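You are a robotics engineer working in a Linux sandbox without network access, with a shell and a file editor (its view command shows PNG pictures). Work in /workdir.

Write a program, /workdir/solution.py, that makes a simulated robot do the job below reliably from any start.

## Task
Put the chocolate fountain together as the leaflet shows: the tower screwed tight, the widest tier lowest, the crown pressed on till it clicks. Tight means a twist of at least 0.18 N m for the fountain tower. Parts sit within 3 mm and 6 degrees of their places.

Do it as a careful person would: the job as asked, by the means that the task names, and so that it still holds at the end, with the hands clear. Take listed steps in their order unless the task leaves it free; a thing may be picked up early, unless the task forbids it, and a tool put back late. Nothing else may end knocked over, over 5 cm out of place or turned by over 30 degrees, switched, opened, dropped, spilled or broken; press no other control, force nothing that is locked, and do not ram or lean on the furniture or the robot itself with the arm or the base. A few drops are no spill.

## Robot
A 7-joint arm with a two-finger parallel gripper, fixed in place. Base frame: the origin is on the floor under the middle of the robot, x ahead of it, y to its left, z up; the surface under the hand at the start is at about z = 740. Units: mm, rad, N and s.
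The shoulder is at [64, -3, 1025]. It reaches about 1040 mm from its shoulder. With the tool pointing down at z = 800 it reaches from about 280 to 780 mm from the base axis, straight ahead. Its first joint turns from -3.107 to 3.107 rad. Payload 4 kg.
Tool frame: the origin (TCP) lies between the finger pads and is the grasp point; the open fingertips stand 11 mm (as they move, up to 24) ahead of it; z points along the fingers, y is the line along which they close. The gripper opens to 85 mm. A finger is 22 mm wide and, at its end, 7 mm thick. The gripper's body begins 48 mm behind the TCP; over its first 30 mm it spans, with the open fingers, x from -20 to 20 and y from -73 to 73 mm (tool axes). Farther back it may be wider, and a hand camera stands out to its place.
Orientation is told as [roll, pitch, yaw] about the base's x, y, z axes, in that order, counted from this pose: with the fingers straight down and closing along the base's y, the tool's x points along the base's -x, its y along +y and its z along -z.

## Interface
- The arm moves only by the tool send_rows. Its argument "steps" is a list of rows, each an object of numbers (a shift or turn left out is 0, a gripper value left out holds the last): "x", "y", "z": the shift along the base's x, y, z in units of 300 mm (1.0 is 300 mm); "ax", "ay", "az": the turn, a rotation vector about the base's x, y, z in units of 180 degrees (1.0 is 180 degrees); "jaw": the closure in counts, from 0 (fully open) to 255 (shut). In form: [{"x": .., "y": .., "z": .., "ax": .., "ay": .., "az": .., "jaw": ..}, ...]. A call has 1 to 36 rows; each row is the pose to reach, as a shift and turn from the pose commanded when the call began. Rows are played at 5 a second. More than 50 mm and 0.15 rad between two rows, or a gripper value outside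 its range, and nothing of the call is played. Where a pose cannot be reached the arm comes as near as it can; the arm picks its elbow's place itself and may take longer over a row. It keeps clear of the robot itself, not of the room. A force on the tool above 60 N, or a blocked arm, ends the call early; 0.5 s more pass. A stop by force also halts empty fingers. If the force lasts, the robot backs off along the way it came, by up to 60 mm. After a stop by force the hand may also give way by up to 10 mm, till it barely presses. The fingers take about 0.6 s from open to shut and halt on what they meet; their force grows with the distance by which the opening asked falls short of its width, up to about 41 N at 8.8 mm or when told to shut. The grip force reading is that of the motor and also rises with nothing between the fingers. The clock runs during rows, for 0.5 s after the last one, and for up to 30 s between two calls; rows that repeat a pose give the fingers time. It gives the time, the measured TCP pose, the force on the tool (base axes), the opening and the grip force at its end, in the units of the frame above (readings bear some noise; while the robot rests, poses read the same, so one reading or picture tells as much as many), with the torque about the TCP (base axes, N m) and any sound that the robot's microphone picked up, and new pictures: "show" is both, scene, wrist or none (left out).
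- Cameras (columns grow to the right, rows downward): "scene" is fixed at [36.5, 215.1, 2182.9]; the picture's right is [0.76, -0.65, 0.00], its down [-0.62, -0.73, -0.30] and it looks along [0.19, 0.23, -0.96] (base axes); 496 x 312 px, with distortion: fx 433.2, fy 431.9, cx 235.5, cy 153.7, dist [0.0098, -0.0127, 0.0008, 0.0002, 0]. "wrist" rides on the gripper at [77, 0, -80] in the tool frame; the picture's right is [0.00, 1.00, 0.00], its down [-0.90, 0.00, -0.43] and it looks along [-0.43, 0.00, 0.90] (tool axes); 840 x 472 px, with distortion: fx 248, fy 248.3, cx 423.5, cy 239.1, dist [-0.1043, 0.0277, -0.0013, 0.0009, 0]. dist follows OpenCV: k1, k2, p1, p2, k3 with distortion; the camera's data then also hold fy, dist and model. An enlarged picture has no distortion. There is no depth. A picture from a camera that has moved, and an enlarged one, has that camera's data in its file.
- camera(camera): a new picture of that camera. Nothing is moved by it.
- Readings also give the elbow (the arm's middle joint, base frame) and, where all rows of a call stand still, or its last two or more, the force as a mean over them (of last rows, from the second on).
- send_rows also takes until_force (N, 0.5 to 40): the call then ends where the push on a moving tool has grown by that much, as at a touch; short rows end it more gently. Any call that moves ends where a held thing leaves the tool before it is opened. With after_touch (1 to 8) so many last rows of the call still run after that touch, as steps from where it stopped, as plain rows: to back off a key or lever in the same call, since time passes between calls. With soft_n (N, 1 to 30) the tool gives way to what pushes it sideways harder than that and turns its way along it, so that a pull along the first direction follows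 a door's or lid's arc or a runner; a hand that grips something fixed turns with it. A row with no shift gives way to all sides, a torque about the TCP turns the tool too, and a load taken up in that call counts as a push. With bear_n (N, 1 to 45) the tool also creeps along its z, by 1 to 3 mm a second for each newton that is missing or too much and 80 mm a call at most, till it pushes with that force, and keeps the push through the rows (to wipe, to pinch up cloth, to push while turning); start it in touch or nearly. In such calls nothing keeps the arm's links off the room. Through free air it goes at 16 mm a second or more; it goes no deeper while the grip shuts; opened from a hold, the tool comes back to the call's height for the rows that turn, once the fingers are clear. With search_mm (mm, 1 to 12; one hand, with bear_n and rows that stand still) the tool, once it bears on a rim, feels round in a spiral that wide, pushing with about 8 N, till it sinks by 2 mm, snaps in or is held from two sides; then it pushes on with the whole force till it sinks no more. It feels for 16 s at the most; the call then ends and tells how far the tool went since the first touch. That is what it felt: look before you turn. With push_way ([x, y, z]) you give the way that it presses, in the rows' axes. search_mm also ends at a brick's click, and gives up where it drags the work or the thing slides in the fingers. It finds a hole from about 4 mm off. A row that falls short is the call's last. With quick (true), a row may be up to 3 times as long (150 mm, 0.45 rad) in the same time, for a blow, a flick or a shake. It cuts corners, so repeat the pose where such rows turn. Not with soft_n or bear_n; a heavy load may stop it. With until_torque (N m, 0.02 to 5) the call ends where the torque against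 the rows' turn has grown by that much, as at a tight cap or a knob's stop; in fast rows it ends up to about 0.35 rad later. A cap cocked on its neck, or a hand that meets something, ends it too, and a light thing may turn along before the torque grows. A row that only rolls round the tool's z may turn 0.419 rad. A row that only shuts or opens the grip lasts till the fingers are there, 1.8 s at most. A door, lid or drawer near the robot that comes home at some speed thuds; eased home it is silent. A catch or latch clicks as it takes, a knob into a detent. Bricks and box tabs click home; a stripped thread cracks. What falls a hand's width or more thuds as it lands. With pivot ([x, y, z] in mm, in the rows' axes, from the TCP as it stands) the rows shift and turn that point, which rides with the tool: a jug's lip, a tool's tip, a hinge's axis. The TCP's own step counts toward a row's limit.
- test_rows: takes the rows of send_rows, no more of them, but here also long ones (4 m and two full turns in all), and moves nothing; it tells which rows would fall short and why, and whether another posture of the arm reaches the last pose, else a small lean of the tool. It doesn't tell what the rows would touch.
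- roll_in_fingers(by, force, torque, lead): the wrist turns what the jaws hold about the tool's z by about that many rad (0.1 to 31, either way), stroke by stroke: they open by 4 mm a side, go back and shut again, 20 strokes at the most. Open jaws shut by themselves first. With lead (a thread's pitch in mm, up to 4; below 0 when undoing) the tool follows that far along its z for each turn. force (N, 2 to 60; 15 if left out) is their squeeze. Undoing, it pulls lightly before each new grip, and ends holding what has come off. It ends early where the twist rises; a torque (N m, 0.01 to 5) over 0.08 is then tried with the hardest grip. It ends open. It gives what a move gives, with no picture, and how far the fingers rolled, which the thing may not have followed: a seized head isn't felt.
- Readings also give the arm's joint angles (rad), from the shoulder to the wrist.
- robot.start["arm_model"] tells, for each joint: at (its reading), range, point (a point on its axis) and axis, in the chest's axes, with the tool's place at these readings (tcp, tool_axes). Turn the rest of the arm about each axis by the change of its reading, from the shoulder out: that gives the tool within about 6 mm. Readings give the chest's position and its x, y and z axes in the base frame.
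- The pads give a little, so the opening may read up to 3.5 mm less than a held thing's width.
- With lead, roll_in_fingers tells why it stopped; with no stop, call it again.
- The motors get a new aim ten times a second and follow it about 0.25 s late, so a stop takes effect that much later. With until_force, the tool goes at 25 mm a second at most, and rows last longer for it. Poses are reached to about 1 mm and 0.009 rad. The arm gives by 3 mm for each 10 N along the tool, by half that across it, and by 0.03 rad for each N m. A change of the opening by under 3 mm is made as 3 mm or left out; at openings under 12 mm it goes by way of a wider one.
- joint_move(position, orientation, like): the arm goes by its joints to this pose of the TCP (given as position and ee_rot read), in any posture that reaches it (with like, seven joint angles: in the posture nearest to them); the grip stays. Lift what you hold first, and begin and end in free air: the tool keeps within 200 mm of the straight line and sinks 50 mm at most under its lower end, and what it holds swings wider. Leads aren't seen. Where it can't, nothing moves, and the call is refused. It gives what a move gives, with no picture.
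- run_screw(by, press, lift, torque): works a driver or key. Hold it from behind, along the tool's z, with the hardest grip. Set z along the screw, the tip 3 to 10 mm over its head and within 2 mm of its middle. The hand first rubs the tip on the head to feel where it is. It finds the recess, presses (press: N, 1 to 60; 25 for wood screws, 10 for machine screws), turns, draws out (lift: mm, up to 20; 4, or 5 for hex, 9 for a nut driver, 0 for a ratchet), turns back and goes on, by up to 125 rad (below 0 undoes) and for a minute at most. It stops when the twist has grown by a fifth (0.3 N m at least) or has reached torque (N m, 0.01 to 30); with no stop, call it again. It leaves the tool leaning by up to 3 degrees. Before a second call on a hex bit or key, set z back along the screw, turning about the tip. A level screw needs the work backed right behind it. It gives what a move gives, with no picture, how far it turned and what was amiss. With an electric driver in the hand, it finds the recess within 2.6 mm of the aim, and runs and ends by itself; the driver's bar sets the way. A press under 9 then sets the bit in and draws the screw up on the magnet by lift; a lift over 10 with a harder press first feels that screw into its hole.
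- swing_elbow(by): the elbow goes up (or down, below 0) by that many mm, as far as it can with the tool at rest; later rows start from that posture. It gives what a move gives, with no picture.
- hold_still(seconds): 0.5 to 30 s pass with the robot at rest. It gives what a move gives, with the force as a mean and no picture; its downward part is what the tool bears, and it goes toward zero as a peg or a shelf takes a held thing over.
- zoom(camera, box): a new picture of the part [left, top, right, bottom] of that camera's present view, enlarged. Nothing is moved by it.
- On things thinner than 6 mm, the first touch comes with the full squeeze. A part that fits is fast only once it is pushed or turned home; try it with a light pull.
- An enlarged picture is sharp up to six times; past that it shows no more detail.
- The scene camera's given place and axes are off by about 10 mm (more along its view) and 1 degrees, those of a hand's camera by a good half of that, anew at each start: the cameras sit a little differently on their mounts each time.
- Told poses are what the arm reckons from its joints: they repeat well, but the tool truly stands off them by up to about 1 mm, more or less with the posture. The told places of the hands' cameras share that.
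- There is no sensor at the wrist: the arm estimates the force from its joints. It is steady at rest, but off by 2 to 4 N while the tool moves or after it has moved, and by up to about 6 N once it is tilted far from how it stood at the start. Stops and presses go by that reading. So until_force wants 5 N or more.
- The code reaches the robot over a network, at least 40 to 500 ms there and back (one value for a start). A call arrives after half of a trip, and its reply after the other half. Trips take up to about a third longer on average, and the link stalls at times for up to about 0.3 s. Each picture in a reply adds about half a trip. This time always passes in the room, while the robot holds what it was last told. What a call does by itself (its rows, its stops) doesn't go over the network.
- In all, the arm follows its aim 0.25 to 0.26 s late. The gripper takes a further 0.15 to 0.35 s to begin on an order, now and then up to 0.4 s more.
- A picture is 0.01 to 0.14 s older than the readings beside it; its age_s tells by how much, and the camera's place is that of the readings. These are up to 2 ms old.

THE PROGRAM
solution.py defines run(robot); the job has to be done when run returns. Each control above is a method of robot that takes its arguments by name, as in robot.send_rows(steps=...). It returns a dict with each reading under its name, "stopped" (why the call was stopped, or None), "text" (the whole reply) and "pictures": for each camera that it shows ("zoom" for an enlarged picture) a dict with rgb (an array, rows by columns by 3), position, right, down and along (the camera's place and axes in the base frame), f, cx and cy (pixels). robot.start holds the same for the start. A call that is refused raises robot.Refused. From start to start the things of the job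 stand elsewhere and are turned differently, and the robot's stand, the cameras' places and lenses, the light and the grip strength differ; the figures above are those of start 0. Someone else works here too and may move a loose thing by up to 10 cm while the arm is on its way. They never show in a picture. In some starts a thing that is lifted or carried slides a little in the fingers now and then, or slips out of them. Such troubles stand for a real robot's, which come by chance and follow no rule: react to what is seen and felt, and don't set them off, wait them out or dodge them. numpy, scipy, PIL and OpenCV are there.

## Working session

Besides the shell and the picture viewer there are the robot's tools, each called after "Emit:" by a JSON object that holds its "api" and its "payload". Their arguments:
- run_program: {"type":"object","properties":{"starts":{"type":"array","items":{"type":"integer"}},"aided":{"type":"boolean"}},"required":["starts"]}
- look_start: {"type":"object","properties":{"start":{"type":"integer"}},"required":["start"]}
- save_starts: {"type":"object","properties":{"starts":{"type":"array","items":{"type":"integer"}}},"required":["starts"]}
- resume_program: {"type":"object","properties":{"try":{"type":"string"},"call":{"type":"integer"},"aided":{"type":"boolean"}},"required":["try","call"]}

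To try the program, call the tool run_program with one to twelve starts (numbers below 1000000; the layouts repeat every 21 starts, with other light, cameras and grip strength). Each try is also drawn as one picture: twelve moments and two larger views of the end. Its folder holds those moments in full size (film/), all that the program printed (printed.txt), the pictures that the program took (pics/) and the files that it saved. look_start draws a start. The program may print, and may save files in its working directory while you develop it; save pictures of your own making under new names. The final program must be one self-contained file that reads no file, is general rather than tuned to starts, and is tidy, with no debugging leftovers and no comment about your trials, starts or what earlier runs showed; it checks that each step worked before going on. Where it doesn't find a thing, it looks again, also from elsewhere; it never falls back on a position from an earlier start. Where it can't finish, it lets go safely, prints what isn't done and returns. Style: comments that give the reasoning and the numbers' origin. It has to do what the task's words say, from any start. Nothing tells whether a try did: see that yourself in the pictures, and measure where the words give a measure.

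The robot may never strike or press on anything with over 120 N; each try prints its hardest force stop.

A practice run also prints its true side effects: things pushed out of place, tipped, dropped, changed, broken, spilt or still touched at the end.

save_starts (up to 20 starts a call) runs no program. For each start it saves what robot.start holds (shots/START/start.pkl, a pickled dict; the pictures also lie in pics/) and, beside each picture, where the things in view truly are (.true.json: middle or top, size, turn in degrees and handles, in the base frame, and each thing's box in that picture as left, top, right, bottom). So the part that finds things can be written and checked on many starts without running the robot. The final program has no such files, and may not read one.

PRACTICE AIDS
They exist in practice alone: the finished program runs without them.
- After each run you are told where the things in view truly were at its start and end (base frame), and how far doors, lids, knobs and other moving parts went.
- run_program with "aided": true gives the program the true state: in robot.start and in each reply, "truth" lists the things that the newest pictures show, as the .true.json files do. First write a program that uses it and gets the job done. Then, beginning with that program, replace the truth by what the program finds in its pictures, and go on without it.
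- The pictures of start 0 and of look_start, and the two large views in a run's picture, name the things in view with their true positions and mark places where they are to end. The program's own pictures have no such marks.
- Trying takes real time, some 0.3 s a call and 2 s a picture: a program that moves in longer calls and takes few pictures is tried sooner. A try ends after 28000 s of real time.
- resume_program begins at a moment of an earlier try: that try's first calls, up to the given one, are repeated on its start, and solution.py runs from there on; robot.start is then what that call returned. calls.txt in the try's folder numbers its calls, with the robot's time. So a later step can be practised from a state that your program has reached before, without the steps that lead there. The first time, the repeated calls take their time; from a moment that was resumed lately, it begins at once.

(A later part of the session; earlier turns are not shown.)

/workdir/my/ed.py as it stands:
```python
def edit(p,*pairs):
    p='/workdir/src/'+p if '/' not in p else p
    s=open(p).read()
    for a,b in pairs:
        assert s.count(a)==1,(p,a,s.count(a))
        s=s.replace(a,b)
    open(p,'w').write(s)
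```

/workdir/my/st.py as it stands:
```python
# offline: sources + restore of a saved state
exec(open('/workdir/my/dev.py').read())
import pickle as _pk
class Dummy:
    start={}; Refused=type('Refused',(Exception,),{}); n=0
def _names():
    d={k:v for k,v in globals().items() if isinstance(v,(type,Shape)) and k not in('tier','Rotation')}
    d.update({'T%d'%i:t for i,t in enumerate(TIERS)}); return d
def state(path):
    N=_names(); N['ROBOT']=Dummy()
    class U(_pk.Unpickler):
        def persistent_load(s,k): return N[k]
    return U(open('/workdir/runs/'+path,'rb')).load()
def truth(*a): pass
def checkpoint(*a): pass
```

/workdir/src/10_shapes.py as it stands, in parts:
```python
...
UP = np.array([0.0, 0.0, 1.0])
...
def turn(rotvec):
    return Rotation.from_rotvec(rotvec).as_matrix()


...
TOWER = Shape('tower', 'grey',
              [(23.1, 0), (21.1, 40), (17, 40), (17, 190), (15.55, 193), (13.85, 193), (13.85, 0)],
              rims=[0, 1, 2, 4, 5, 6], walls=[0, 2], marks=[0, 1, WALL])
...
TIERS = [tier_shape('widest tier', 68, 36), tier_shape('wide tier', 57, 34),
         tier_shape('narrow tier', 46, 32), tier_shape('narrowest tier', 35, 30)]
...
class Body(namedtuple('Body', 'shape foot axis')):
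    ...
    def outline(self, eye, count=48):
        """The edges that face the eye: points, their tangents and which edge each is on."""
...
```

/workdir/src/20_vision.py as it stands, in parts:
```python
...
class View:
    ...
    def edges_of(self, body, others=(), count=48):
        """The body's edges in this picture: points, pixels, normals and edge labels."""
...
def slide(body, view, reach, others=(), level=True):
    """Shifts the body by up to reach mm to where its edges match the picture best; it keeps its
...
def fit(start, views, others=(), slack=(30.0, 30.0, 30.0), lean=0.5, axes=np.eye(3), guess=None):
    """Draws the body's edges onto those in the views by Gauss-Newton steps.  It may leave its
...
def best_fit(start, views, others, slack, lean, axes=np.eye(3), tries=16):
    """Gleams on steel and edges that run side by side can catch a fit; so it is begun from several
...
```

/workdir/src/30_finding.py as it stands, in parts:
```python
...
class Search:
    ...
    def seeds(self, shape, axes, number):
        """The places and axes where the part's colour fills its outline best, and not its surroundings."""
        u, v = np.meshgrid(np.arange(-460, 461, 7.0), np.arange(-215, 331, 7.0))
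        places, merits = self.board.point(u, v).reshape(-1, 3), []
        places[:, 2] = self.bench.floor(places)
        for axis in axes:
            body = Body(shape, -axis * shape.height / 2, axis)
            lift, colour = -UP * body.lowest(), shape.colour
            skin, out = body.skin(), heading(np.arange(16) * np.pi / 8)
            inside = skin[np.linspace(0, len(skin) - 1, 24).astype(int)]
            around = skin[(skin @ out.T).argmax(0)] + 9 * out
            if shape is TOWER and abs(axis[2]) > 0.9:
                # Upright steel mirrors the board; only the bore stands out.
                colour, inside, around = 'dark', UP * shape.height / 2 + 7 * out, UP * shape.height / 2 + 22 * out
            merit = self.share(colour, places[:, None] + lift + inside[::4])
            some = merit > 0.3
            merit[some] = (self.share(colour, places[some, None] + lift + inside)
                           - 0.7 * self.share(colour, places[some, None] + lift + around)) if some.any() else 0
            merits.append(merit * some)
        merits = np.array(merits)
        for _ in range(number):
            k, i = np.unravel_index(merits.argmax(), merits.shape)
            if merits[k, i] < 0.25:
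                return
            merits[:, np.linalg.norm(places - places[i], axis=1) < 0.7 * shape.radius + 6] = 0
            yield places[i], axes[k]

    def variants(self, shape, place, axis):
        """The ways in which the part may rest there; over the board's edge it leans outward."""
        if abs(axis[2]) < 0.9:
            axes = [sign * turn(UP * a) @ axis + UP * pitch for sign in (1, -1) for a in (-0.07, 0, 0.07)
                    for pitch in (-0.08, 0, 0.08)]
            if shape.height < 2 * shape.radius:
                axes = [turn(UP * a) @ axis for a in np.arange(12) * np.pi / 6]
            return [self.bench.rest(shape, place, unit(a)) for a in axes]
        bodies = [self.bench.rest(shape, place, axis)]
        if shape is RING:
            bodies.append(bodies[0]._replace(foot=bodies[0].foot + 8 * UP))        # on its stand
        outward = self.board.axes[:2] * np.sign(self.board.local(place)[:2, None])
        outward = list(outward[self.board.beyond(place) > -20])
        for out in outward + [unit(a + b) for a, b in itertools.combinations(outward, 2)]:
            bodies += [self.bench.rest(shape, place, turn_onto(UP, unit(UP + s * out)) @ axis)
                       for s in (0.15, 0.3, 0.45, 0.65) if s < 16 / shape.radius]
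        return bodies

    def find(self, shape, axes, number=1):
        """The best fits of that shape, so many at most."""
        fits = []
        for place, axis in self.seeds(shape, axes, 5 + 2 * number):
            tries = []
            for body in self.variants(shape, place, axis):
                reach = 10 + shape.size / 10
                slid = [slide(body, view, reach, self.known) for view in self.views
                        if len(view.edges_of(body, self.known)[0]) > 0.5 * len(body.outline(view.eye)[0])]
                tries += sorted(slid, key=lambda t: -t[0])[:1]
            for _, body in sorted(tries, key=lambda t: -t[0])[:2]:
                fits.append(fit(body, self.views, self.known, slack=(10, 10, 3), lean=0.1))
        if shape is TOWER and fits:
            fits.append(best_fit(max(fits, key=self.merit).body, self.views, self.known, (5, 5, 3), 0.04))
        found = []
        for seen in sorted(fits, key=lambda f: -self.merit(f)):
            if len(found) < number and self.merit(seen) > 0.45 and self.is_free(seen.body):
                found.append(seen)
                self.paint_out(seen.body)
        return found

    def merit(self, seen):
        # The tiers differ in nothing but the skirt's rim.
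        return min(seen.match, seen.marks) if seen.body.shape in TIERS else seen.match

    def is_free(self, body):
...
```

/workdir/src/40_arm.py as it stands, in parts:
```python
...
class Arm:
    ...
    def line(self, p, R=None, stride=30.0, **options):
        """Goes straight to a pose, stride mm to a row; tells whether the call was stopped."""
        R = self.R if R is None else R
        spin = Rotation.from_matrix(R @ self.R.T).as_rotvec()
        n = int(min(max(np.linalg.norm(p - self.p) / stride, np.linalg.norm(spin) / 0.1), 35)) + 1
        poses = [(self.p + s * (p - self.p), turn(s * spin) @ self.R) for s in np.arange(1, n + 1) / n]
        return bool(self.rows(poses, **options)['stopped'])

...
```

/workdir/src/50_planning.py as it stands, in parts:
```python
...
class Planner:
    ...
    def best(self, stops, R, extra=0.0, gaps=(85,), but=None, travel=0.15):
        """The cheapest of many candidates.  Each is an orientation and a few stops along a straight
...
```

View /workdir/my/b_4_001.png

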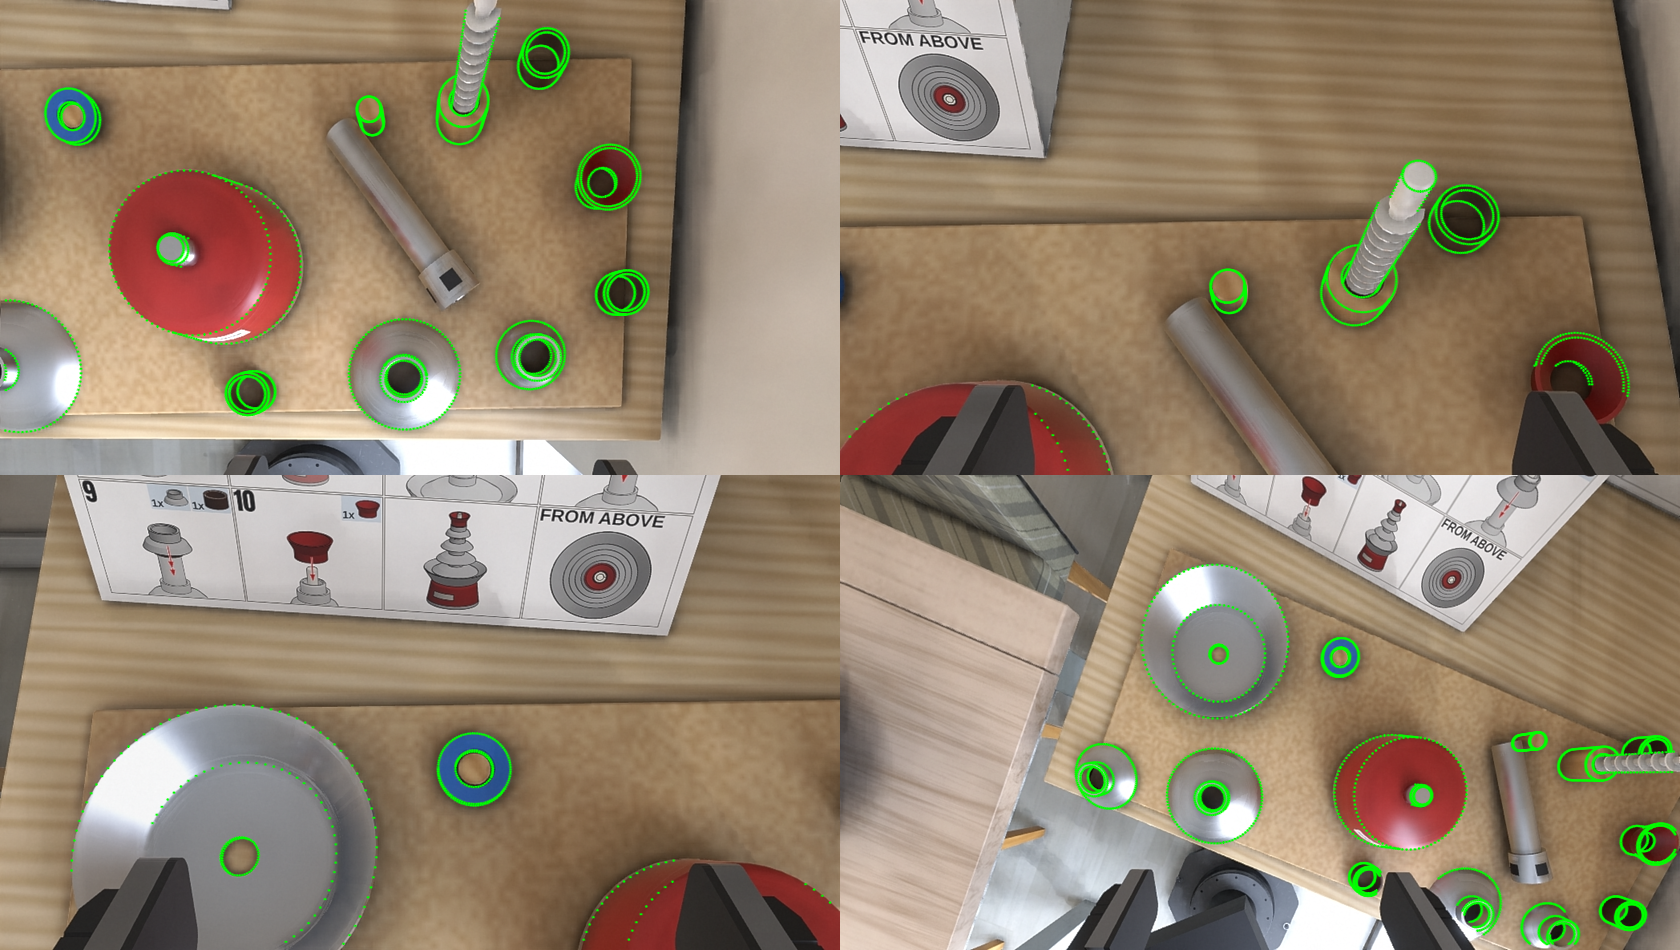

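View /workdir/my/b_8_001.png

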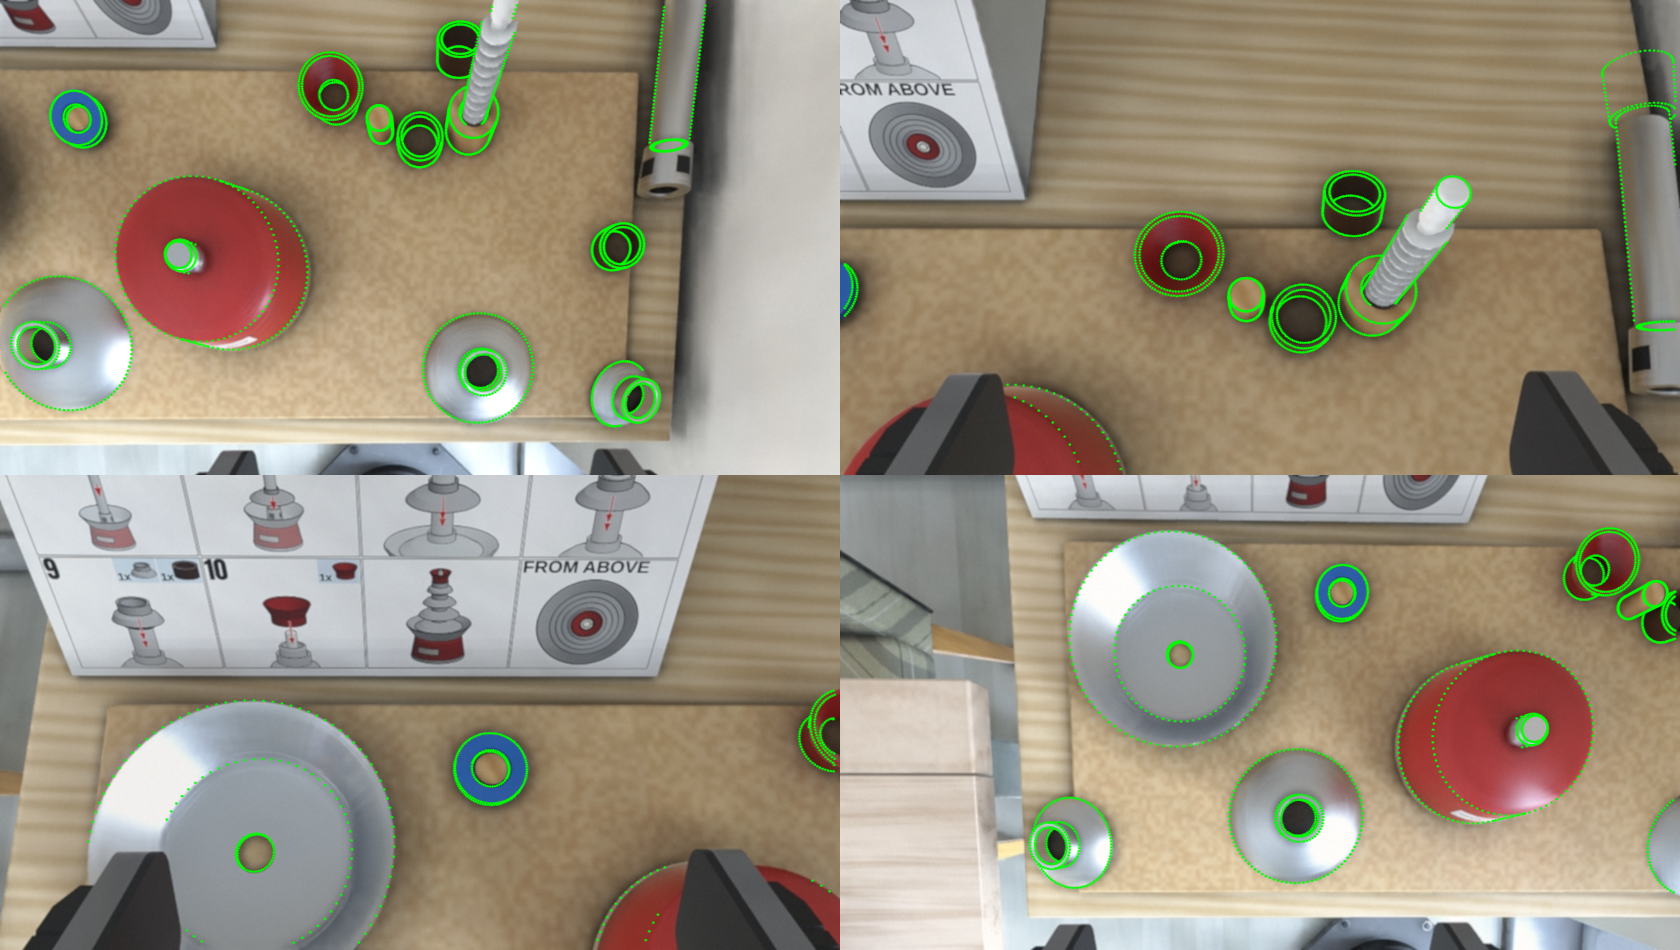

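```bash
cd /workdir && cat > /tmp/e.py <<'E'
exec(open('/workdir/my/ed.py').read())
edit('30_finding.py',
("""                colour, inside, around = 'dark', UP * shape.height / 2 + 7 * out, UP * shape.height / 2 + 22 * out
""","""                colour, inside, around = 'dark', UP * shape.height / 2 + 7 * out, UP * shape.height / 2 + 22 * out
            elif shape.height > 100 and abs(axis[2]) < 0.9:
                # Lying steel mirrors the board too, save along its middle line.
                inside = np.outer(np.linspace(-0.45, 0.45, 16) * shape.height, axis)
                around = np.vstack([inside[::2] + side * (shape.radius + 8) * np.cross(UP, axis) for side in (1, -1)])
"""),
("""            axes = [sign * turn(UP * a) @ axis + UP * pitch for sign in (1, -1) for a in (-0.07, 0, 0.07)
                    for pitch in (-0.08, 0, 0.08)]
""","""            axes = [sign * turn(UP * a) @ (axis * (1 - UP)) + UP * pitch for sign in (1, -1) for a in (-0.07, 0, 0.07)
                    for pitch in (-0.1, -0.03, 0.04)]
"""),
("""        fits = []
        for place, axis in self.seeds(shape, axes, 5 + 2 * number):
            tries = []
            for body in self.variants(shape, place, axis):
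                reach = 10 + shape.size / 10
                slid = [slide(body, view, reach, self.known) for view in self.views
                        if len(view.edges_of(body, self.known)[0]) > 0.5 * len(body.outline(view.eye)[0])]
                tries += sorted(slid, key=lambda t: -t[0])[:1]
            for _, body in sorted(tries, key=lambda t: -t[0])[:2]:
                fits.append(fit(body, self.views, self.known, slack=(10, 10, 3), lean=0.1))
        if shape is TOWER and fits:
            fits.append(best_fit(max(fits, key=self.merit).body, self.views, self.known, (5, 5, 3), 0.04))
""","""        fits = []
        for place, axis in self.seeds(shape, axes, 5 + 2 * number):
            fits += self.fits_near(self.variants(shape, place, axis), 10 + shape.size / 10)
        if shape is TOWER and fits:
            # A lying tube matches anywhere along its line and either way round; its ends have to decide.
            body = max(fits, key=lambda f: f.match).body
            for sign in (1, -1) if abs(body.axis[2]) < 0.9 else ():
                fits += self.fits_near([other for other in self.variants(shape, body.middle, body.axis)
                                        if sign * other.axis @ body.axis > 0], 70)
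            fits.append(best_fit(max(fits, key=self.merit).body, self.views, self.known, (5, 5, 3), 0.04))
"""),
("""    def find(self, shape, axes, number=1):
""","""    def fits_near(self, bodies, reach):
        \"\"\"Slides each body in the views that show most of it, and fits the two that match best.\"\"\"
        tries = []
        for body in bodies:
            slid = [slide(body, view, reach, self.known) for view in self.views
                    if len(view.edges_of(body, self.known)[0]) > 0.5 * len(body.outline(view.eye)[0])]
            tries += sorted(slid, key=lambda t: -t[0])[:1]
        return [fit(body, self.views, self.known, slack=(10, 10, 3), lean=0.1)
                for _, body in sorted(tries, key=lambda t: -t[0])[:2]]

    def find(self, shape, axes, number=1):
"""),
("""        # The tiers differ in nothing but the skirt's rim.
        return min(seen.match, seen.marks) if seen.body.shape in TIERS else seen.match
""","""        # The tiers differ in nothing but the skirt's rim, the tower's ends in nothing but the foot.
        return min(seen.match, seen.marks) if seen.body.shape in TIERS + [TOWER] else seen.match
"""))
E
python3 /tmp/e.py; (python3 my/bench.py 025 1 2 3 4 5 > /tmp/a.txt &  python3 my/bench.py 025 6 7 8 9 10 > /tmp/b.txt; wait); cat /tmp/a.txt /tmp/b.txt
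```

```text
1 001 4 15s bowl 0.84, ring 0.77, crown 0.66, widest 0.77, wide 0.81, narrow 0.70, narrowest 0.69, auger 0.83, tower 0.78 az-63, sleeve 0.67, sleeve 0.65, sleeve 0.64
2 001 4 14s bowl 0.81, ring 0.80, crown 0.76, widest 0.83, wide 0.75, narrow 0.81, narrowest 0.87, auger 0.86, tower 0.79 az-176, sleeve 0.67, sleeve 0.66, sleeve 0.64
3 001 4 14s bowl 0.82, ring 0.75, crown 0.79, widest 0.74, wide 0.74, narrow 0.70, narrowest 0.54, auger 0.83, tower 0.76 az-157, sleeve 0.68, sleeve 0.68, sleeve 0.59
4 001 4 15s bowl 0.85, ring 0.84, crown 0.80, widest 0.84, wide 0.88, narrow 0.64, narrowest 0.85, auger 0.88, tower 0.75 az82, sleeve 0.75, sleeve 0.69, sleeve 0.64
5 001 4 14s bowl 0.84, ring 0.74, crown 0.81, widest 0.75, wide 0.82, narrow 0.72, narrowest 0.69, auger 0.82, tower 0.82 az-7, sleeve 0.69, sleeve 0.59, sleeve 0.56
6 001 4 14s bowl 0.85, ring 0.89, crown 0.83, widest 0.82, wide 0.82, narrow 0.81, narrowest 0.66, auger 0.85, tower 0.75 az-160, sleeve 0.70, sleeve 0.69, sleeve 0.69
7 001 4 14s bowl 0.83, ring 0.74, crown 0.62, widest 0.75, wide 0.73, narrow 0.77, narrowest 0.61, auger 0.75, tower 0.69 az88, sleeve 0.62, sleeve 0.61, sleeve 0.59 E6
8 001 4 14s bowl 0.88, ring 0.73, crown 0.80, widest 0.78, wide 0.76, narrow 0.80, narrowest 0.88, auger 0.86, tower 0.72 az40, sleeve 0.73, sleeve 0.67, sleeve 0.60 E83
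9 001 4 13s bowl 0.81, ring 0.84, crown 0.90, widest 0.89, wide 0.83, narrow 0.76, narrowest 0.86, auger 0.82, tower 0.75 az-142, sleeve 0.73, sleeve 0.66, sleeve 0.62
10 001 4 15s bowl 0.86, ring 0.79, crown 0.70, widest 0.81, wide 0.71, narrow 0.82, narrowest 0.61, auger 0.83, tower 0.72 az-18, sleeve 0.69, sleeve 0.68, sleeve 0.59
```

View /workdir/my/b_8_001.png

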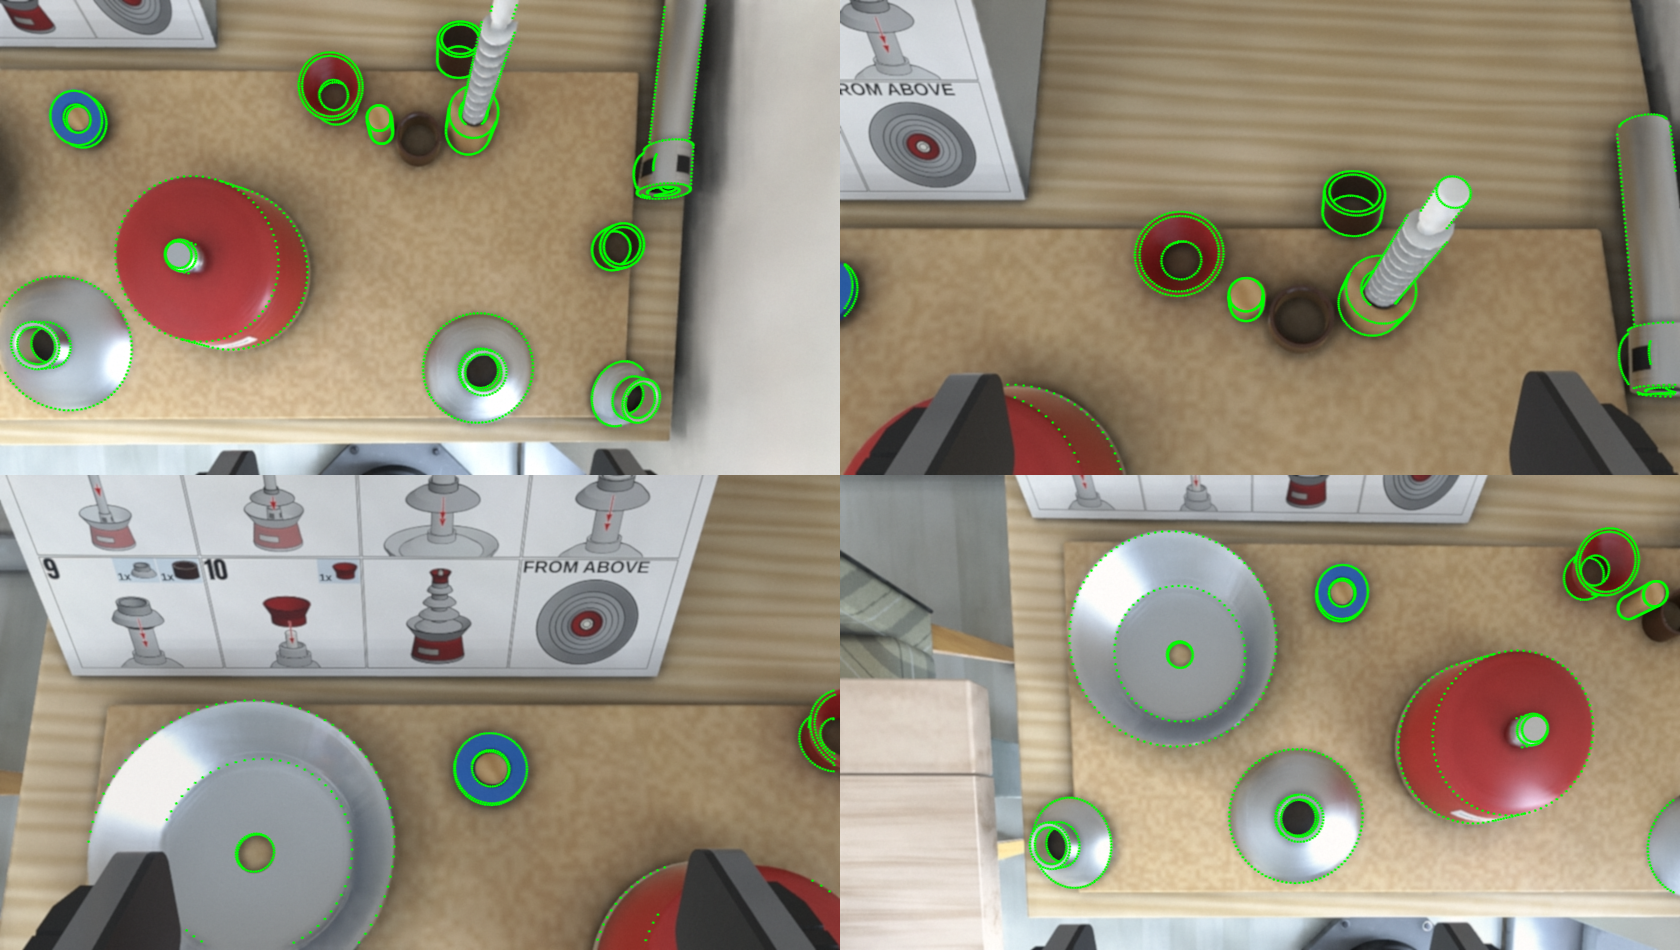

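```bash
cd /workdir && grep -h -A1 REFUSED runs/025_*/printed.txt | head -40; grep -h -i "refus" runs/*/calls.txt | cut -c1-260 | sed 's/^[0-9 .]*//' | sort | uniq -c | sort -rn | head; head -5 runs/025_start3/calls.txt | cut -c1-300; cat my/x4.py; cat runs/027_start0/log.txt | cut -c1-400
```

```text
REFUSED [ 1.5   0.96  0.01  1.36  1.74  0.61 -2.1 ] [ 1.16  0.82  0.    1.41  1.72 -0.18 -1.76]
  SWING [ 1.16  0.82  0.    1.41  1.72 -0.18 -1.76] [ 0.88  0.89 -0.52  1.4   1.36  0.13 -1.13] None
REFUSED [ 1.16  0.82  0.    1.41  1.72 -0.18 -1.76] [ 0.82  0.68  0.    1.47  1.69 -0.97 -1.42]
  SWING [ 0.82  0.68  0.    1.47  1.69 -0.97 -1.42] [ 0.23  1.32 -1.68  1.44  0.96  0.58  0.12] None
REFUSED [ 0.82  0.68  0.    1.47  1.69 -0.97 -1.42] [ 0.48  0.54  0.    1.52  1.67 -1.76 -1.08]
  NOTE 1015.2 None stopped in row 12: the arm was blocked (forearm on something outside); the commanded pose is now the measured one [ 302.9  609.1 1120.8] 32.9
--
REFUSED [ 0.49  0.08 -0.39  1.53  0.53  0.64 -0.1 ] [ 0.38  0.11 -0.26  1.59  1.08 -0.14 -0.45]
REFUSED [ 0.38  0.11 -0.26  1.59  1.08 -0.14 -0.45] [ 0.28  0.13 -0.13  1.64  1.62 -0.93 -0.79]
  SWING [ 0.28  0.13 -0.13  1.64  1.62 -0.93 -0.79] [-0.24  0.19 -0.75  1.62  1.73 -0.81 -0.82] None
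--
REFUSED [ 0.58  0.97  0.09  1.5   1.59  0.43 -1.96] [ 0.45  0.76  0.06  1.55  1.78 -0.33 -1.62]
  SWING [ 0.45  0.76  0.06  1.55  1.78 -0.33 -1.62] [-0.02  0.92 -0.8   1.52  1.23  0.26 -0.68] None
REFUSED [ 0.45  0.76  0.06  1.55  1.78 -0.33 -1.62] [ 0.32  0.54  0.03  1.6   1.97 -1.09 -1.29]
  NOTE 851.3 thud stopped in row 8: the held thing left the tool; the commanded pose is now the measured one [653.1 393.5 935.8] 28.0
--
REFUSED [ 0.52  0.68  0.03  1.48  1.2   0.21 -1.7 ] [ 0.42  0.54  0.02  1.52  1.54 -0.46 -1.49]
  held [ 0.12 -0.02 -0.45] [ 0.04 -0.64  0.07] y -0.11 0.0 0.81 0.56
--
REFUSED [ 0.97  0.43 -0.86  1.43 -1.9  -0.44  1.92] [ 0.94  0.32 -0.57  1.3  -1.28  0.31  1.36]
REFUSED [ 0.7   0.23 -0.06  1.24  0.84  0.45 -0.28] [ 0.65  0.29 -0.04  1.35  1.29 -0.24 -0.54]
  held [-4.17 -0.04  3.27] [0.01 3.44 0.01] y 0.58 -0.0 0.82 0.98
--
REFUSED [ 0.68  0.08  0.08  2.    0.65  0.05 -0.38] [ 0.57  0.14  0.04  1.9   1.3  -0.71 -0.76]
  held [ 0.23 -0.31  0.24] [0.21 1.96 0.54] y 0.31 0.01 0.85 0.98
--
REFUSED [ 0.79  0.5   0.02  2.07 -1.26 -0.23  0.77] [ 0.66  0.28  0.01  1.96 -1.17  0.51  1.28]
  held [ 0.12  0.08 -0.59] [-0.12 -0.76 -0.21] y 0.67 -0.0 0.83 0.84
--
REFUSED [ 0.78  0.52  0.04  1.79  1.22  0.39 -2.41] [ 0.76  0.24  0.02  1.75  1.81 -0.35 -2.17]
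  SWING [ 0.76  0.24  0.02  1.75  1.81 -0.35 -2.17] [-0.09  0.53 -1.27  1.72  1.16  0.25 -1.22] None
REFUSED [ 0.76  0.24  0.02  1.75  1.81 -0.35 -2.17] [ 0.73 -0.04  0.    1.72  2.41 -1.1  -1.92]
  NOTE 1051.5 None stopped in row 18: the arm was blocked (upper arm on something outside); the commanded pose is now the measured one [ 332.8  497.  1204.2] 44.4
--
REFUSED [ 0.87  0.67  0.02  1.49  1.35  0.43 -2.  ] [ 0.81  0.33  0.01  1.71  1.83 -0.24 -1.88]
  held [ 0.23  0.04 -0.01] [0.04 0.54 0.03] y 0.81 -0.01 0.95 0.0
--
REFUSED [ 0.99  0.31 -0.69  1.23 -1.59 -0.11  1.66] [ 0.96  0.24 -0.46  1.16 -1.08  0.53  1.19]
REFUSED [ 0.75  0.24 -0.05  1.13  0.85  0.35 -0.33] [ 0.71  0.31 -0.03  1.18  1.29 -0.38 -0.61]
  SWING [ 0.71  0.31 -0.03  1.18  1.29 -0.38 -0.61] [ 0.47  0.34 -0.4   1.17  1.36 -0.29 -0.56] None
1 2.1 s send_rows
2 5.8 s joint_move
3 8.7 s joint_move
4 11.7 s joint_move
5 11.7 s zoom
def run(robot):
    job=Job(Counter(robot)); arm=job.arm
    job.take_stock(0); checkpoint(job,'x')
    job.fetch(STEPS[-1])
    def jm(q,like=True):
        p,R,_=arm.forward(np.array(q,float))
        try:
            r=arm.note(robot.joint_move(position=p[0].tolist(),orientation=Rotation.from_matrix(R[0]@REST).as_euler('xyz').tolist(),**(dict(like=list(q)) if like else {})))
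            _b.print('ok',np.array(q),arm.q,r['clock']); return True
        except robot.Refused as e:
            _b.print('NO',np.array(q),str(e)[:300])
    arm.line(arm.p+350*UP)
    for a,b in (([0.7,0.23,-0.06,1.24,0.84,0.45,-0.28],[0.65,0.29,-0.04,1.35,1.29,-0.24,-0.54]),
                ([0.78,0.52,0.04,1.79,1.22,0.39,-2.41],[0.76,0.24,0.02,1.75,1.81,-0.35,-2.17])):
        jm(a) or jm(a,False)
        jm(b) or jm(b[:5]+[-0.6,b[6]]) or jm(b[:5]+[-1.0,b[6]])
        jm(a)
table 0.12 [330.26 579.62 752.  ] -45.39 [453.5 270. ] motor [(array([248.57, 525.73, 752.  ]), array([0., 0., 1.]))]
calibrated 1.91 [ 9.4   5.8  -6.15] [0.01 0.12 0.19] [261.69 524.4  752.  ]
stack 0.76 0.79 [-0.77  0.34 -0.19]
  found bowl foot [114.2 788.9 754.7] tilt 0.7 az 161 0.7
  found sealing ring foot [263.3 719.3 760.9] tilt 1.2 az -162 0.84
  found crown foot [495.8 197.2 751.1] tilt 1.0 az -27 0.78
  found widest tier foot [ 86.1 596.8 752.8] tilt 0.2 az -138 0.86
  found wide tier foot [329.4 345.  751. ] tilt 0.6 az -95 0.77
  found narrow tier foot [-33.5 689.9 752.1] tilt 1.6 az -76 0.76
  found narrowest tier foot [413.1 242.6 751.3] tilt 3.1 az -174 0.62
  found auger foot [522.5 455.1 752. ] tilt 0.2 az 2 0.85
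  found tower foot [474.1 599.4 774.3] tilt 91.8 az -118 0.78
  found spacer sleeve foot [611.4 319.7 751.1] tilt 1.2 az 169 0.74
  found spacer sleeve foot [543.3 356.8 754. ] tilt 2.7 az 168 0.67
  found spacer sleeve foot [225.8 380.9 751.3] tilt 1.3 az 67 0.63
    [dbg 001 survey]
== checkpoint 37 x t=70 real 41
grip crown True 0.64 tilt 30.0 [-14.     0.    32.41] open 76
  seen crown foot [495.5 197.2 752.5] tilt 0.3 az -130 moved [-0.6   0.06  1.39] 0.99 0.0
    [dbg 002 take]
  seen crown foot [495.4 197.  752.5] tilt 0.3 az -146 moved [-0.08 -0.15  0.03] 0.98 0.0
    [dbg 003 take]
  gap 57.2 40.5 [-0.6, 0.2, -2.2]
```

```bash
cd /workdir && cat runs/025_start9/printed.txt | grep -v "dbg\|TRUTH" | cut -c1-170 | head -150
```

```text
== checkpoint 0 bowl t=0 real 0
table 0.12 [654.21 161.18 752.  ] -89.78 [447.5 270. ] motor [(array([565.08, 193.83, 752.  ]), array([0., 0., 1.]))]
calibrated 0.48 [  5.88  -3.89 -13.93] [ 0.58 -0.06  0.46] [559.89 195.28 752.  ]
stack 0.77 0.83 [ 0.16  0.37 -0.4 ]
  found bowl foot [650.4 484.3 753.8] tilt 1.4 az 153 0.69
  found sealing ring foot [702.4 328.3 760.6] tilt 1.3 az 156 0.84
  found crown foot [643.2  24.2 751.5] tilt 0.3 az -56 0.9
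  found widest tier foot [491.2 372.3 752.3] tilt 0.7 az -102 0.89
  found wide tier foot [477.1  22.3 751.5] tilt 0.5 az -167 0.83
  found narrow tier foot [476.1 523.1 751.6] tilt 1.1 az -116 0.76
  found narrowest tier foot [ 560.2 -212.9  748.8] tilt 16.7 az -92 0.86
  found auger foot [690.1 -41.7 752.5] tilt 0.1 az -115 0.82
  found tower foot [726.3  19.7 751.9] tilt 0.1 az -146 0.75
  found spacer sleeve foot [727.9 144.8 751.4] tilt 2.1 az -177 0.72
  found spacer sleeve foot [ 669.2 -213.6  746.6] tilt 24.7 az -90 0.66
  found spacer sleeve foot [515.6 -84.8 748.7] tilt 2.3 az 81 0.61
== checkpoint 36 bowl t=64 real 100
grip bowl True 1.1 tilt 0.0 [ 0.   54.03 86.07] open 22.0
  seen bowl foot [648.8 484.6 754.7] tilt 0.0 az -47 moved [-1.06  0.05  0.94] 0.73 0.6
  seen bowl foot [649.  484.7 754.5] tilt 0.1 az -31 moved [ 0.21  0.04 -0.23] 0.72 0.59
  gap 3.5 38.1 [-0.3, -2.7, -0.8]
  held [-2.88 -1.33 -0.59] [0.07 0.26 0.17] y 64.68 0.54 0.78 0.84
  route 1 [0.22 0.46 0.05 0.47 0.26 0.21 0.65]
  held [ 0.23 -0.49 -0.32] [0.29 0.02 0.01] y 64.27 0.54 0.81 0.66
  vantage 69.76 -35.41 0.0 54
  route 1 [0.24 0.21 0.   0.44 0.26 0.3  0.46]
  vantage -40.37 -120.03 0.0 54
  guide [-0.17  0.01  0.3 ] 0.72 0.87
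  route 1 [0.06 0.5  0.01 0.39 0.21 0.28 0.29]
  held [-0.11  0.08  0.34] [-0.04  0.02  0.01] y 64.34 0.54 0.8 0.72
  down stopped in row 12: the force o [-0.89  0.2   2.34] [-0.8, -1.2, -2.1] [0.15, 0.09, 0.22]
  held [ 0.08  0.01 -0.33] [-0.02 -0.07 -0.04] y 64.34 0.54 0.74 0.63
  part off [-0.12 -0.2   2.04] tilt 0.23
  on stack [0.27 0.1  2.05] 0.08 0.75 0.64
== checkpoint 66 sealing ring t=120 real 143
grip sealing ring True 1.61 tilt 15.0 [-3.75  0.   24.04] open 66
  seen sealing ring foot [702.3 327.5 760.3] tilt 0.3 az 73 moved [-0.07 -0.82 -0.29] 0.96 1.0
  seen sealing ring foot [702.2 327.4 760. ] tilt 0.3 az 31 moved [-0.03 -0.08 -0.25] 0.97 1.0
  gap 47.5 2.9 [0.0, -1.3, -1.1]
  held [-0.81  0.15 -0.42] [ 0.32 -5.78  0.08] y 0.56 0.01 0.84 0.86
  route 1 [0.21 0.58 0.02 0.81 0.12 0.48 0.11]
  held [-0.14 -0.04  0.18] [-0.04 -1.51 -0.03] y 0.52 0.01 0.86 0.86
  vantage 20.29 -34.67 0.0 54
  vantage -19.95 -34.99 0.0 54
  guide [-0.08 -0.5  -0.24] 0.92 0.0
  held [-0.09  0.01  0.12] [-0.04 -0.33 -0.02] y 0.53 0.0 0.86 0.87
  down stopped in row 14: the force o [ 0.54  0.02 -0.87] [-0.7, -0.8, 0.2] [0.26, -0.33, 0.11]
  held [ 0.11  0.04 -2.32] [-0.05 -2.66 -0.03] y 0.57 0.0 0.96 1.0
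  part off [0.13 0.   0.3 ] tilt 2.35
  on stack [0.21 0.05 0.53] 0.37 0.99 0.0
== checkpoint 95 tower t=155 real 175
grip tower True 1.94 tilt 60.0 [-86.6    0.    61.91] open 52
  seen tower foot [725.3  19.2 752.4] tilt 0.2 az -178 moved [-1.07 -0.34  0.47] 0.91 0.88
  seen tower foot [725.3  19.1 752.4] tilt 0.2 az -179 moved [-0.03 -0.09 -0.03] 0.9 0.84
  gap 33.7 42.1 [-0.5, -3.0, -0.6]
  held [-0.02  0.12 -1.32] [-0.02 -0.22 -0.03] y 0.7 -0.0 0.86 0.74
  route 1 [0.48 0.37 0.   0.32 0.46 0.06 0.54]
  held [0.05 0.09 0.04] [-0.02  0.02 -0.03] y 0.73 -0.0 0.86 0.98
  vantage 20.38 35.11 0.0 54
  vantage -20.29 34.63 0.0 54
  guide [-0.52  0.15  0.14] 0.95 0.0
  held [-0.02 -0.01 -0.02] [ 0.   -0.01  0.  ] y 0.72 -0.0 0.85 0.98
  down stopped in row 13: the force o [-0.91 -0.31  0.94] [-1.9, -3.9, -1.3] [0.16, -0.32, 0.51]
  held [-0.2   0.22 -0.25] [-0.07 -0.2  -0.11] y 0.71 -0.0 0.83 0.7
  part off [ 0.22 -0.21  0.  ] tilt 0.18
  on stack [ 0.03 -0.08  0.29] 0.11 0.79 0.97
  seen tower foot [559.8 195.6 856.4] tilt 0.3 az 152 moved [0.27 0.66 0.15] 0.84 0.96
  seen tower foot [560.  195.5 856.1] tilt 0.3 az 149 moved [ 0.18 -0.05 -0.32] 0.84 0.94
  gap 33.7 41.3 [-1.2, -0.3, -0.7]
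  rolled 10.0 None [ 559.4  195.5 1034.3]
  NOTE 314.5 None the twist at the wrist rose to the torque asked for [ 559.5  195.  1030.2] 50.8
  rolled 8.41 the twist at the wrist rose to the torque asked for [ 559.5  195.  1030.2]
  vantage 20.28 -35.0 0.0 54
  vantage -20.34 -34.58 0.0 54
  on stack [0.37 0.02 0.97] 0.19 0.94 0.91
== checkpoint 143 auger t=322 real 317
grip auger True 0.73 tilt 45.0 [-139.69    0.    152.77] open 32
  seen auger foot [690.7 -41.6 752.5] tilt 0.2 az -177 moved [ 0.34  0.29 -0.01] 0.93 0.84
  seen auger foot [690.8 -41.6 752. ] tilt 0.2 az -170 moved [ 0.01 -0.11 -0.49] 0.92 0.82
  gap 13.6 41.9 [-0.5, -0.9, -1.5]
  held [-0.65 -0.45 -2.59] [ 0.37 -0.46  0.37] y 0.01 0.01 0.92 0.89
  route 1 [0.52 0.43 0.01 0.82 0.11 0.6  0.93]
  held [-0.87 -0.39  0.57] [ 0.09 -0.13  0.09] y -0.16 0.01 0.9 0.91
  vantage 110.36 -35.25 0.0 54
  vantage -19.89 -120.21 0.0 54
  guide [0.25 0.22 0.41] 0.88 0.93
  route 1 [0.26 0.08 0.06 0.35 0.05 0.2  0.29]
  held [-0.03 -0.19  0.  ] [ 0.04 -0.    0.04] y -0.26 0.01 0.88 0.89
  down stopped in row 14: the force o [ 0.15 -0.51  0.09] [-1.2, -1.2, 0.5] [0.04, -0.17, 0.36]
  held [-1.99  0.72 -0.21] [-0.13 -0.55 -0.14] y 0.12 0.01 0.91 0.94
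  part off [-0.14 -1.25 -2.49] tilt 0.31
  on stack [-0.6  -0.08 -1.58] 0.69 0.76 0.68
== checkpoint 173 widest tier t=366 real 356
grip widest tier True 1.09 tilt 60.0 [-32.5    0.    29.38] open 62.4
  seen widest tier foot [490.8 371.5 751.5] tilt 0.4 az 173 moved [-0.53 -0.52 -0.86] 0.93 1.0
  seen widest tier foot [490.8 371.5 751.4] tilt 0.5 az 166 moved [-0.09 -0.01 -0.09] 0.94 0.98
  gap 44.4 41.4 [0.5, -3.2, -0.5]
  held [ 0.43  0.32 -1.17] [-0.02  0.05 -0.03] y 0.6 0.0 0.92 0.89
  route 2 [0.31 0.63 0.02 0.34 0.13 0.48 0.61]
  held [ 0.1   0.06 -0.26] [-0.03 -0.12 -0.05] y 0.65 0.0 0.92 0.98
  route 1 [0.25 0.03 0.01 0.19 0.09 0.21 0.18]
  vantage 20.56 -120.0 0.0 46
  vantage -19.54 -119.74 0.0 46
  guide [-0.43 -0.09  0.87] 0.86 0.0
  route 1 [0.23 0.11 0.03 0.14 0.08 0.22 0.12]
  held [ 0.05 -0.04  0.02] [0.   0.02 0.01] y 0.61 0.0 0.88 0.96
  down stopped in row 12: the force o [-0.26  0.19  1.71] [-1.7, -2.3, -1.1] [-0.1, -0.08, 0.54]
  held [ 0.15 -0.03 -0.19] [ 0.03 -0.17  0.06] y 0.6 0.0 0.89 0.99
  part off [0.4  0.02 0.94] tilt 0.49
  on stack [0.61 0.27 1.09] 0.39 0.82 0.97
== checkpoint 204 spacer sleeve t=409 real 395
grip spacer sleeve True 1.43 tilt 68.0 [-15.59   0.    17.26] open 60
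  seen spacer sleeve foot [ 667.9 -213.   748.6] tilt 25.0 az -91 moved [-1.35  0.55  1.9 ] 0.85 0.99
  seen spacer sleeve foot [ 667.9 -213.   748.7] tilt 24.2 az -91 moved [-0.06  0.14  0.22] 0.84 0.97
  gap 40.5 41.6 [0.1, 0.4, -1.7]
  held [ 0.58  0.5  -0.82] [0.05 1.97 0.11] y 0.68 0.0 0.81 0.98
  route 1 [0.92 0.58 0.02 0.44 0.51 0.6  0.71]
  held [-0.01 -0.03 -0.03] [-0.01 -1.49 -0.02] y 0.64 -0.0 0.81 0.93
  route 1 [0.17 0.23 0.02 0.17 0.08 0.32 0.19]
  vantage 70.45 -70.22 0.0 46
  vantage -69.78 -69.74 0.0 46
  guide [-0.39  0.27  0.75] 0.91 0.0
  route 1 [0.12 0.2  0.06 0.39 0.04 0.16 0.13]
  held [-0.05 -0.01  0.07] [ 0.01 -0.01  0.03] y 0.64 0.0 0.79 0.9
  down stopped in row 14: the force o [-0.13  0.47  1.44] [-0.2, -2.5, -0.4] [-0.08, -0.21, 0.41]
  held [-0.16 -0.01 -0.35] [-0.01 -1.84 -0.03] y 0.62 -0.0 0.93 1.0
  part off [0.23 0.29 0.71] tilt 1.85
  on stack [-0.41  1.07  0.31] 2.44 0.86 0.87
== checkpoint 237 wide tier t=461 real 441
grip wide tier True 2.32 tilt 68.0 [-32.28   0.    23.67] open 62.4
  strays 40 399
  seen wide tier foot [476.5  22.  751.4] tilt 0.5 az 152 moved [-0.54 -0.25 -0.04] 0.92 0.89
  seen wide tier foot [476.4  21.8 751.4] tilt 0.6 az 144 moved [-0.14 -0.15 -0.  ] 0.92 0.93
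  gap 43.6 41.6 [-1.2, -2.4, -1.7]
  held [ 0.69  0.65 -1.05] [-0.02  0.01 -0.04] y 0.82 -0.0 0.89 0.92
  strays 40 46
  route 2 [0.12 0.93 0.03 0.46 0.5  0.69 1.36]
  held [ 0.03 -0.   -0.  ] [-0.    0.01 -0.  ] y 0.82 -0.0 0.92 0.99
  route 1 [0.17 0.25 0.54 0.18 0.21 0.44 0.33]
  vantage 19.56 -120.23 0.0 46
  vantage -20.34 -120.32 0.0 46
  guide [ 0.08 -0.33  1.04] 0.9 0.0
  route 1 [0.09 0.23 0.54 0.24 0.11 0.42 0.59]
  held [ 0.07 -0.01 -0.13] [ 0.   -0.08  0.01] y 0.81 -0.0 0.93 0.98
  down stopped in row 13: the force o [-0.2  -0.3   1.23] [-0.7, -2.7, -0.2] [-0.09, -0.17, 0.55]
  held [-0.12 -0.01  0.36] [-0.    0.39 -0.  ] y 0.8 -0.0 0.84 0.96
  part off [ 1.27 -0.21  0.2 ] tilt 0.56
  on stack [ 0.84 -0.1   1.19] 0.44 0.85 0.96
== checkpoint 276 spacer sleeve t=531 real 499
grip spacer sleeve True 2.29 tilt 60.0 [-18.64   0.    21.73] open 60
```

```bash
cd /workdir && cat runs/027_start0/printed.txt | cut -c1-420; cat runs/026_start0/printed.txt | cut -c1-420 | tail -30
```

```text
ok [ 0.7   0.23 -0.06  1.24  0.84  0.45 -0.28] [ 0.69  0.23 -0.07  1.24  0.86  0.45 -0.29] 108.2
NO [ 0.65  0.29 -0.04  1.35  1.29 -0.24 -0.54] it found no way there; nothing moved
NO [ 0.65  0.29 -0.04  1.35  1.29 -0.6  -0.54] it found no way there; nothing moved
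NO [ 0.65  0.29 -0.04  1.35  1.29 -1.   -0.54] it found no way there; nothing moved
ok [ 0.7   0.23 -0.06  1.24  0.84  0.45 -0.28] [ 0.69  0.23 -0.07  1.24  0.85  0.45 -0.29] 109.6
ok [ 0.78  0.52  0.04  1.79  1.22  0.39 -2.41] [ 0.77  0.52  0.03  1.78  1.22  0.4  -2.4 ] 116.6
NO [ 0.76  0.24  0.02  1.75  1.81 -0.35 -2.17] it found no way there; nothing moved
NO [ 0.76  0.24  0.02  1.75  1.81 -0.6  -2.17] it found no way there; nothing moved
NO [ 0.76  0.24  0.02  1.75  1.81 -1.   -2.17] it found no way there; nothing moved
ok [ 0.78  0.52  0.04  1.79  1.22  0.39 -2.41] [ 0.77  0.52  0.02  1.78  1.22  0.4  -2.4 ] 118.1
ok [ 0.7   0.23 -0.06  1.24  0.84  0.45 -0.28] [ 0.74  0.23 -0.01  1.24  0.83  0.44 -0.28] 9.7
ok [ 0.65  0.29 -0.04  1.35  1.29 -0.24 -0.54] [ 0.62  0.29 -0.08  1.35  1.26 -0.23 -0.5 ] 12.5
ok [ 0.65  0.29 -0.04  1.35  1.29 -0.6  -0.54] [ 0.61  0.29 -0.11  1.35  1.29 -0.58 -0.52] 14.4
ok [ 0.65  0.29 -0.04  1.35  1.29 -1.   -0.54] [ 0.62  0.29 -0.08  1.35  1.31 -0.99 -0.55] 16.5
ok [ 0.7   0.23 -0.06  1.24  0.84  0.45 -0.28] [ 0.69  0.23 -0.07  1.24  0.84  0.45 -0.28] 21.5
ok [ 0.78  0.52  0.04  1.79  1.22  0.39 -2.41] [ 0.77  0.52  0.03  1.79  1.22  0.39 -2.41] 28.5
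ok [ 0.76  0.24  0.02  1.75  1.81 -0.35 -2.17] [ 0.73  0.24 -0.02  1.75  1.81 -0.33 -2.17] 31.5
ok [ 0.76  0.24  0.02  1.75  1.81 -0.6  -2.17] [ 0.74  0.24 -0.01  1.75  1.82 -0.59 -2.18] 33.1
ok [ 0.76  0.24  0.02  1.75  1.81 -1.   -2.17] [ 0.73  0.24 -0.02  1.75  1.82 -0.98 -2.17] 35.1
ok [ 0.78  0.52  0.04  1.79  1.22  0.39 -2.41] [ 0.76  0.52  0.02  1.78  1.22  0.4  -2.4 ] 40.0
```

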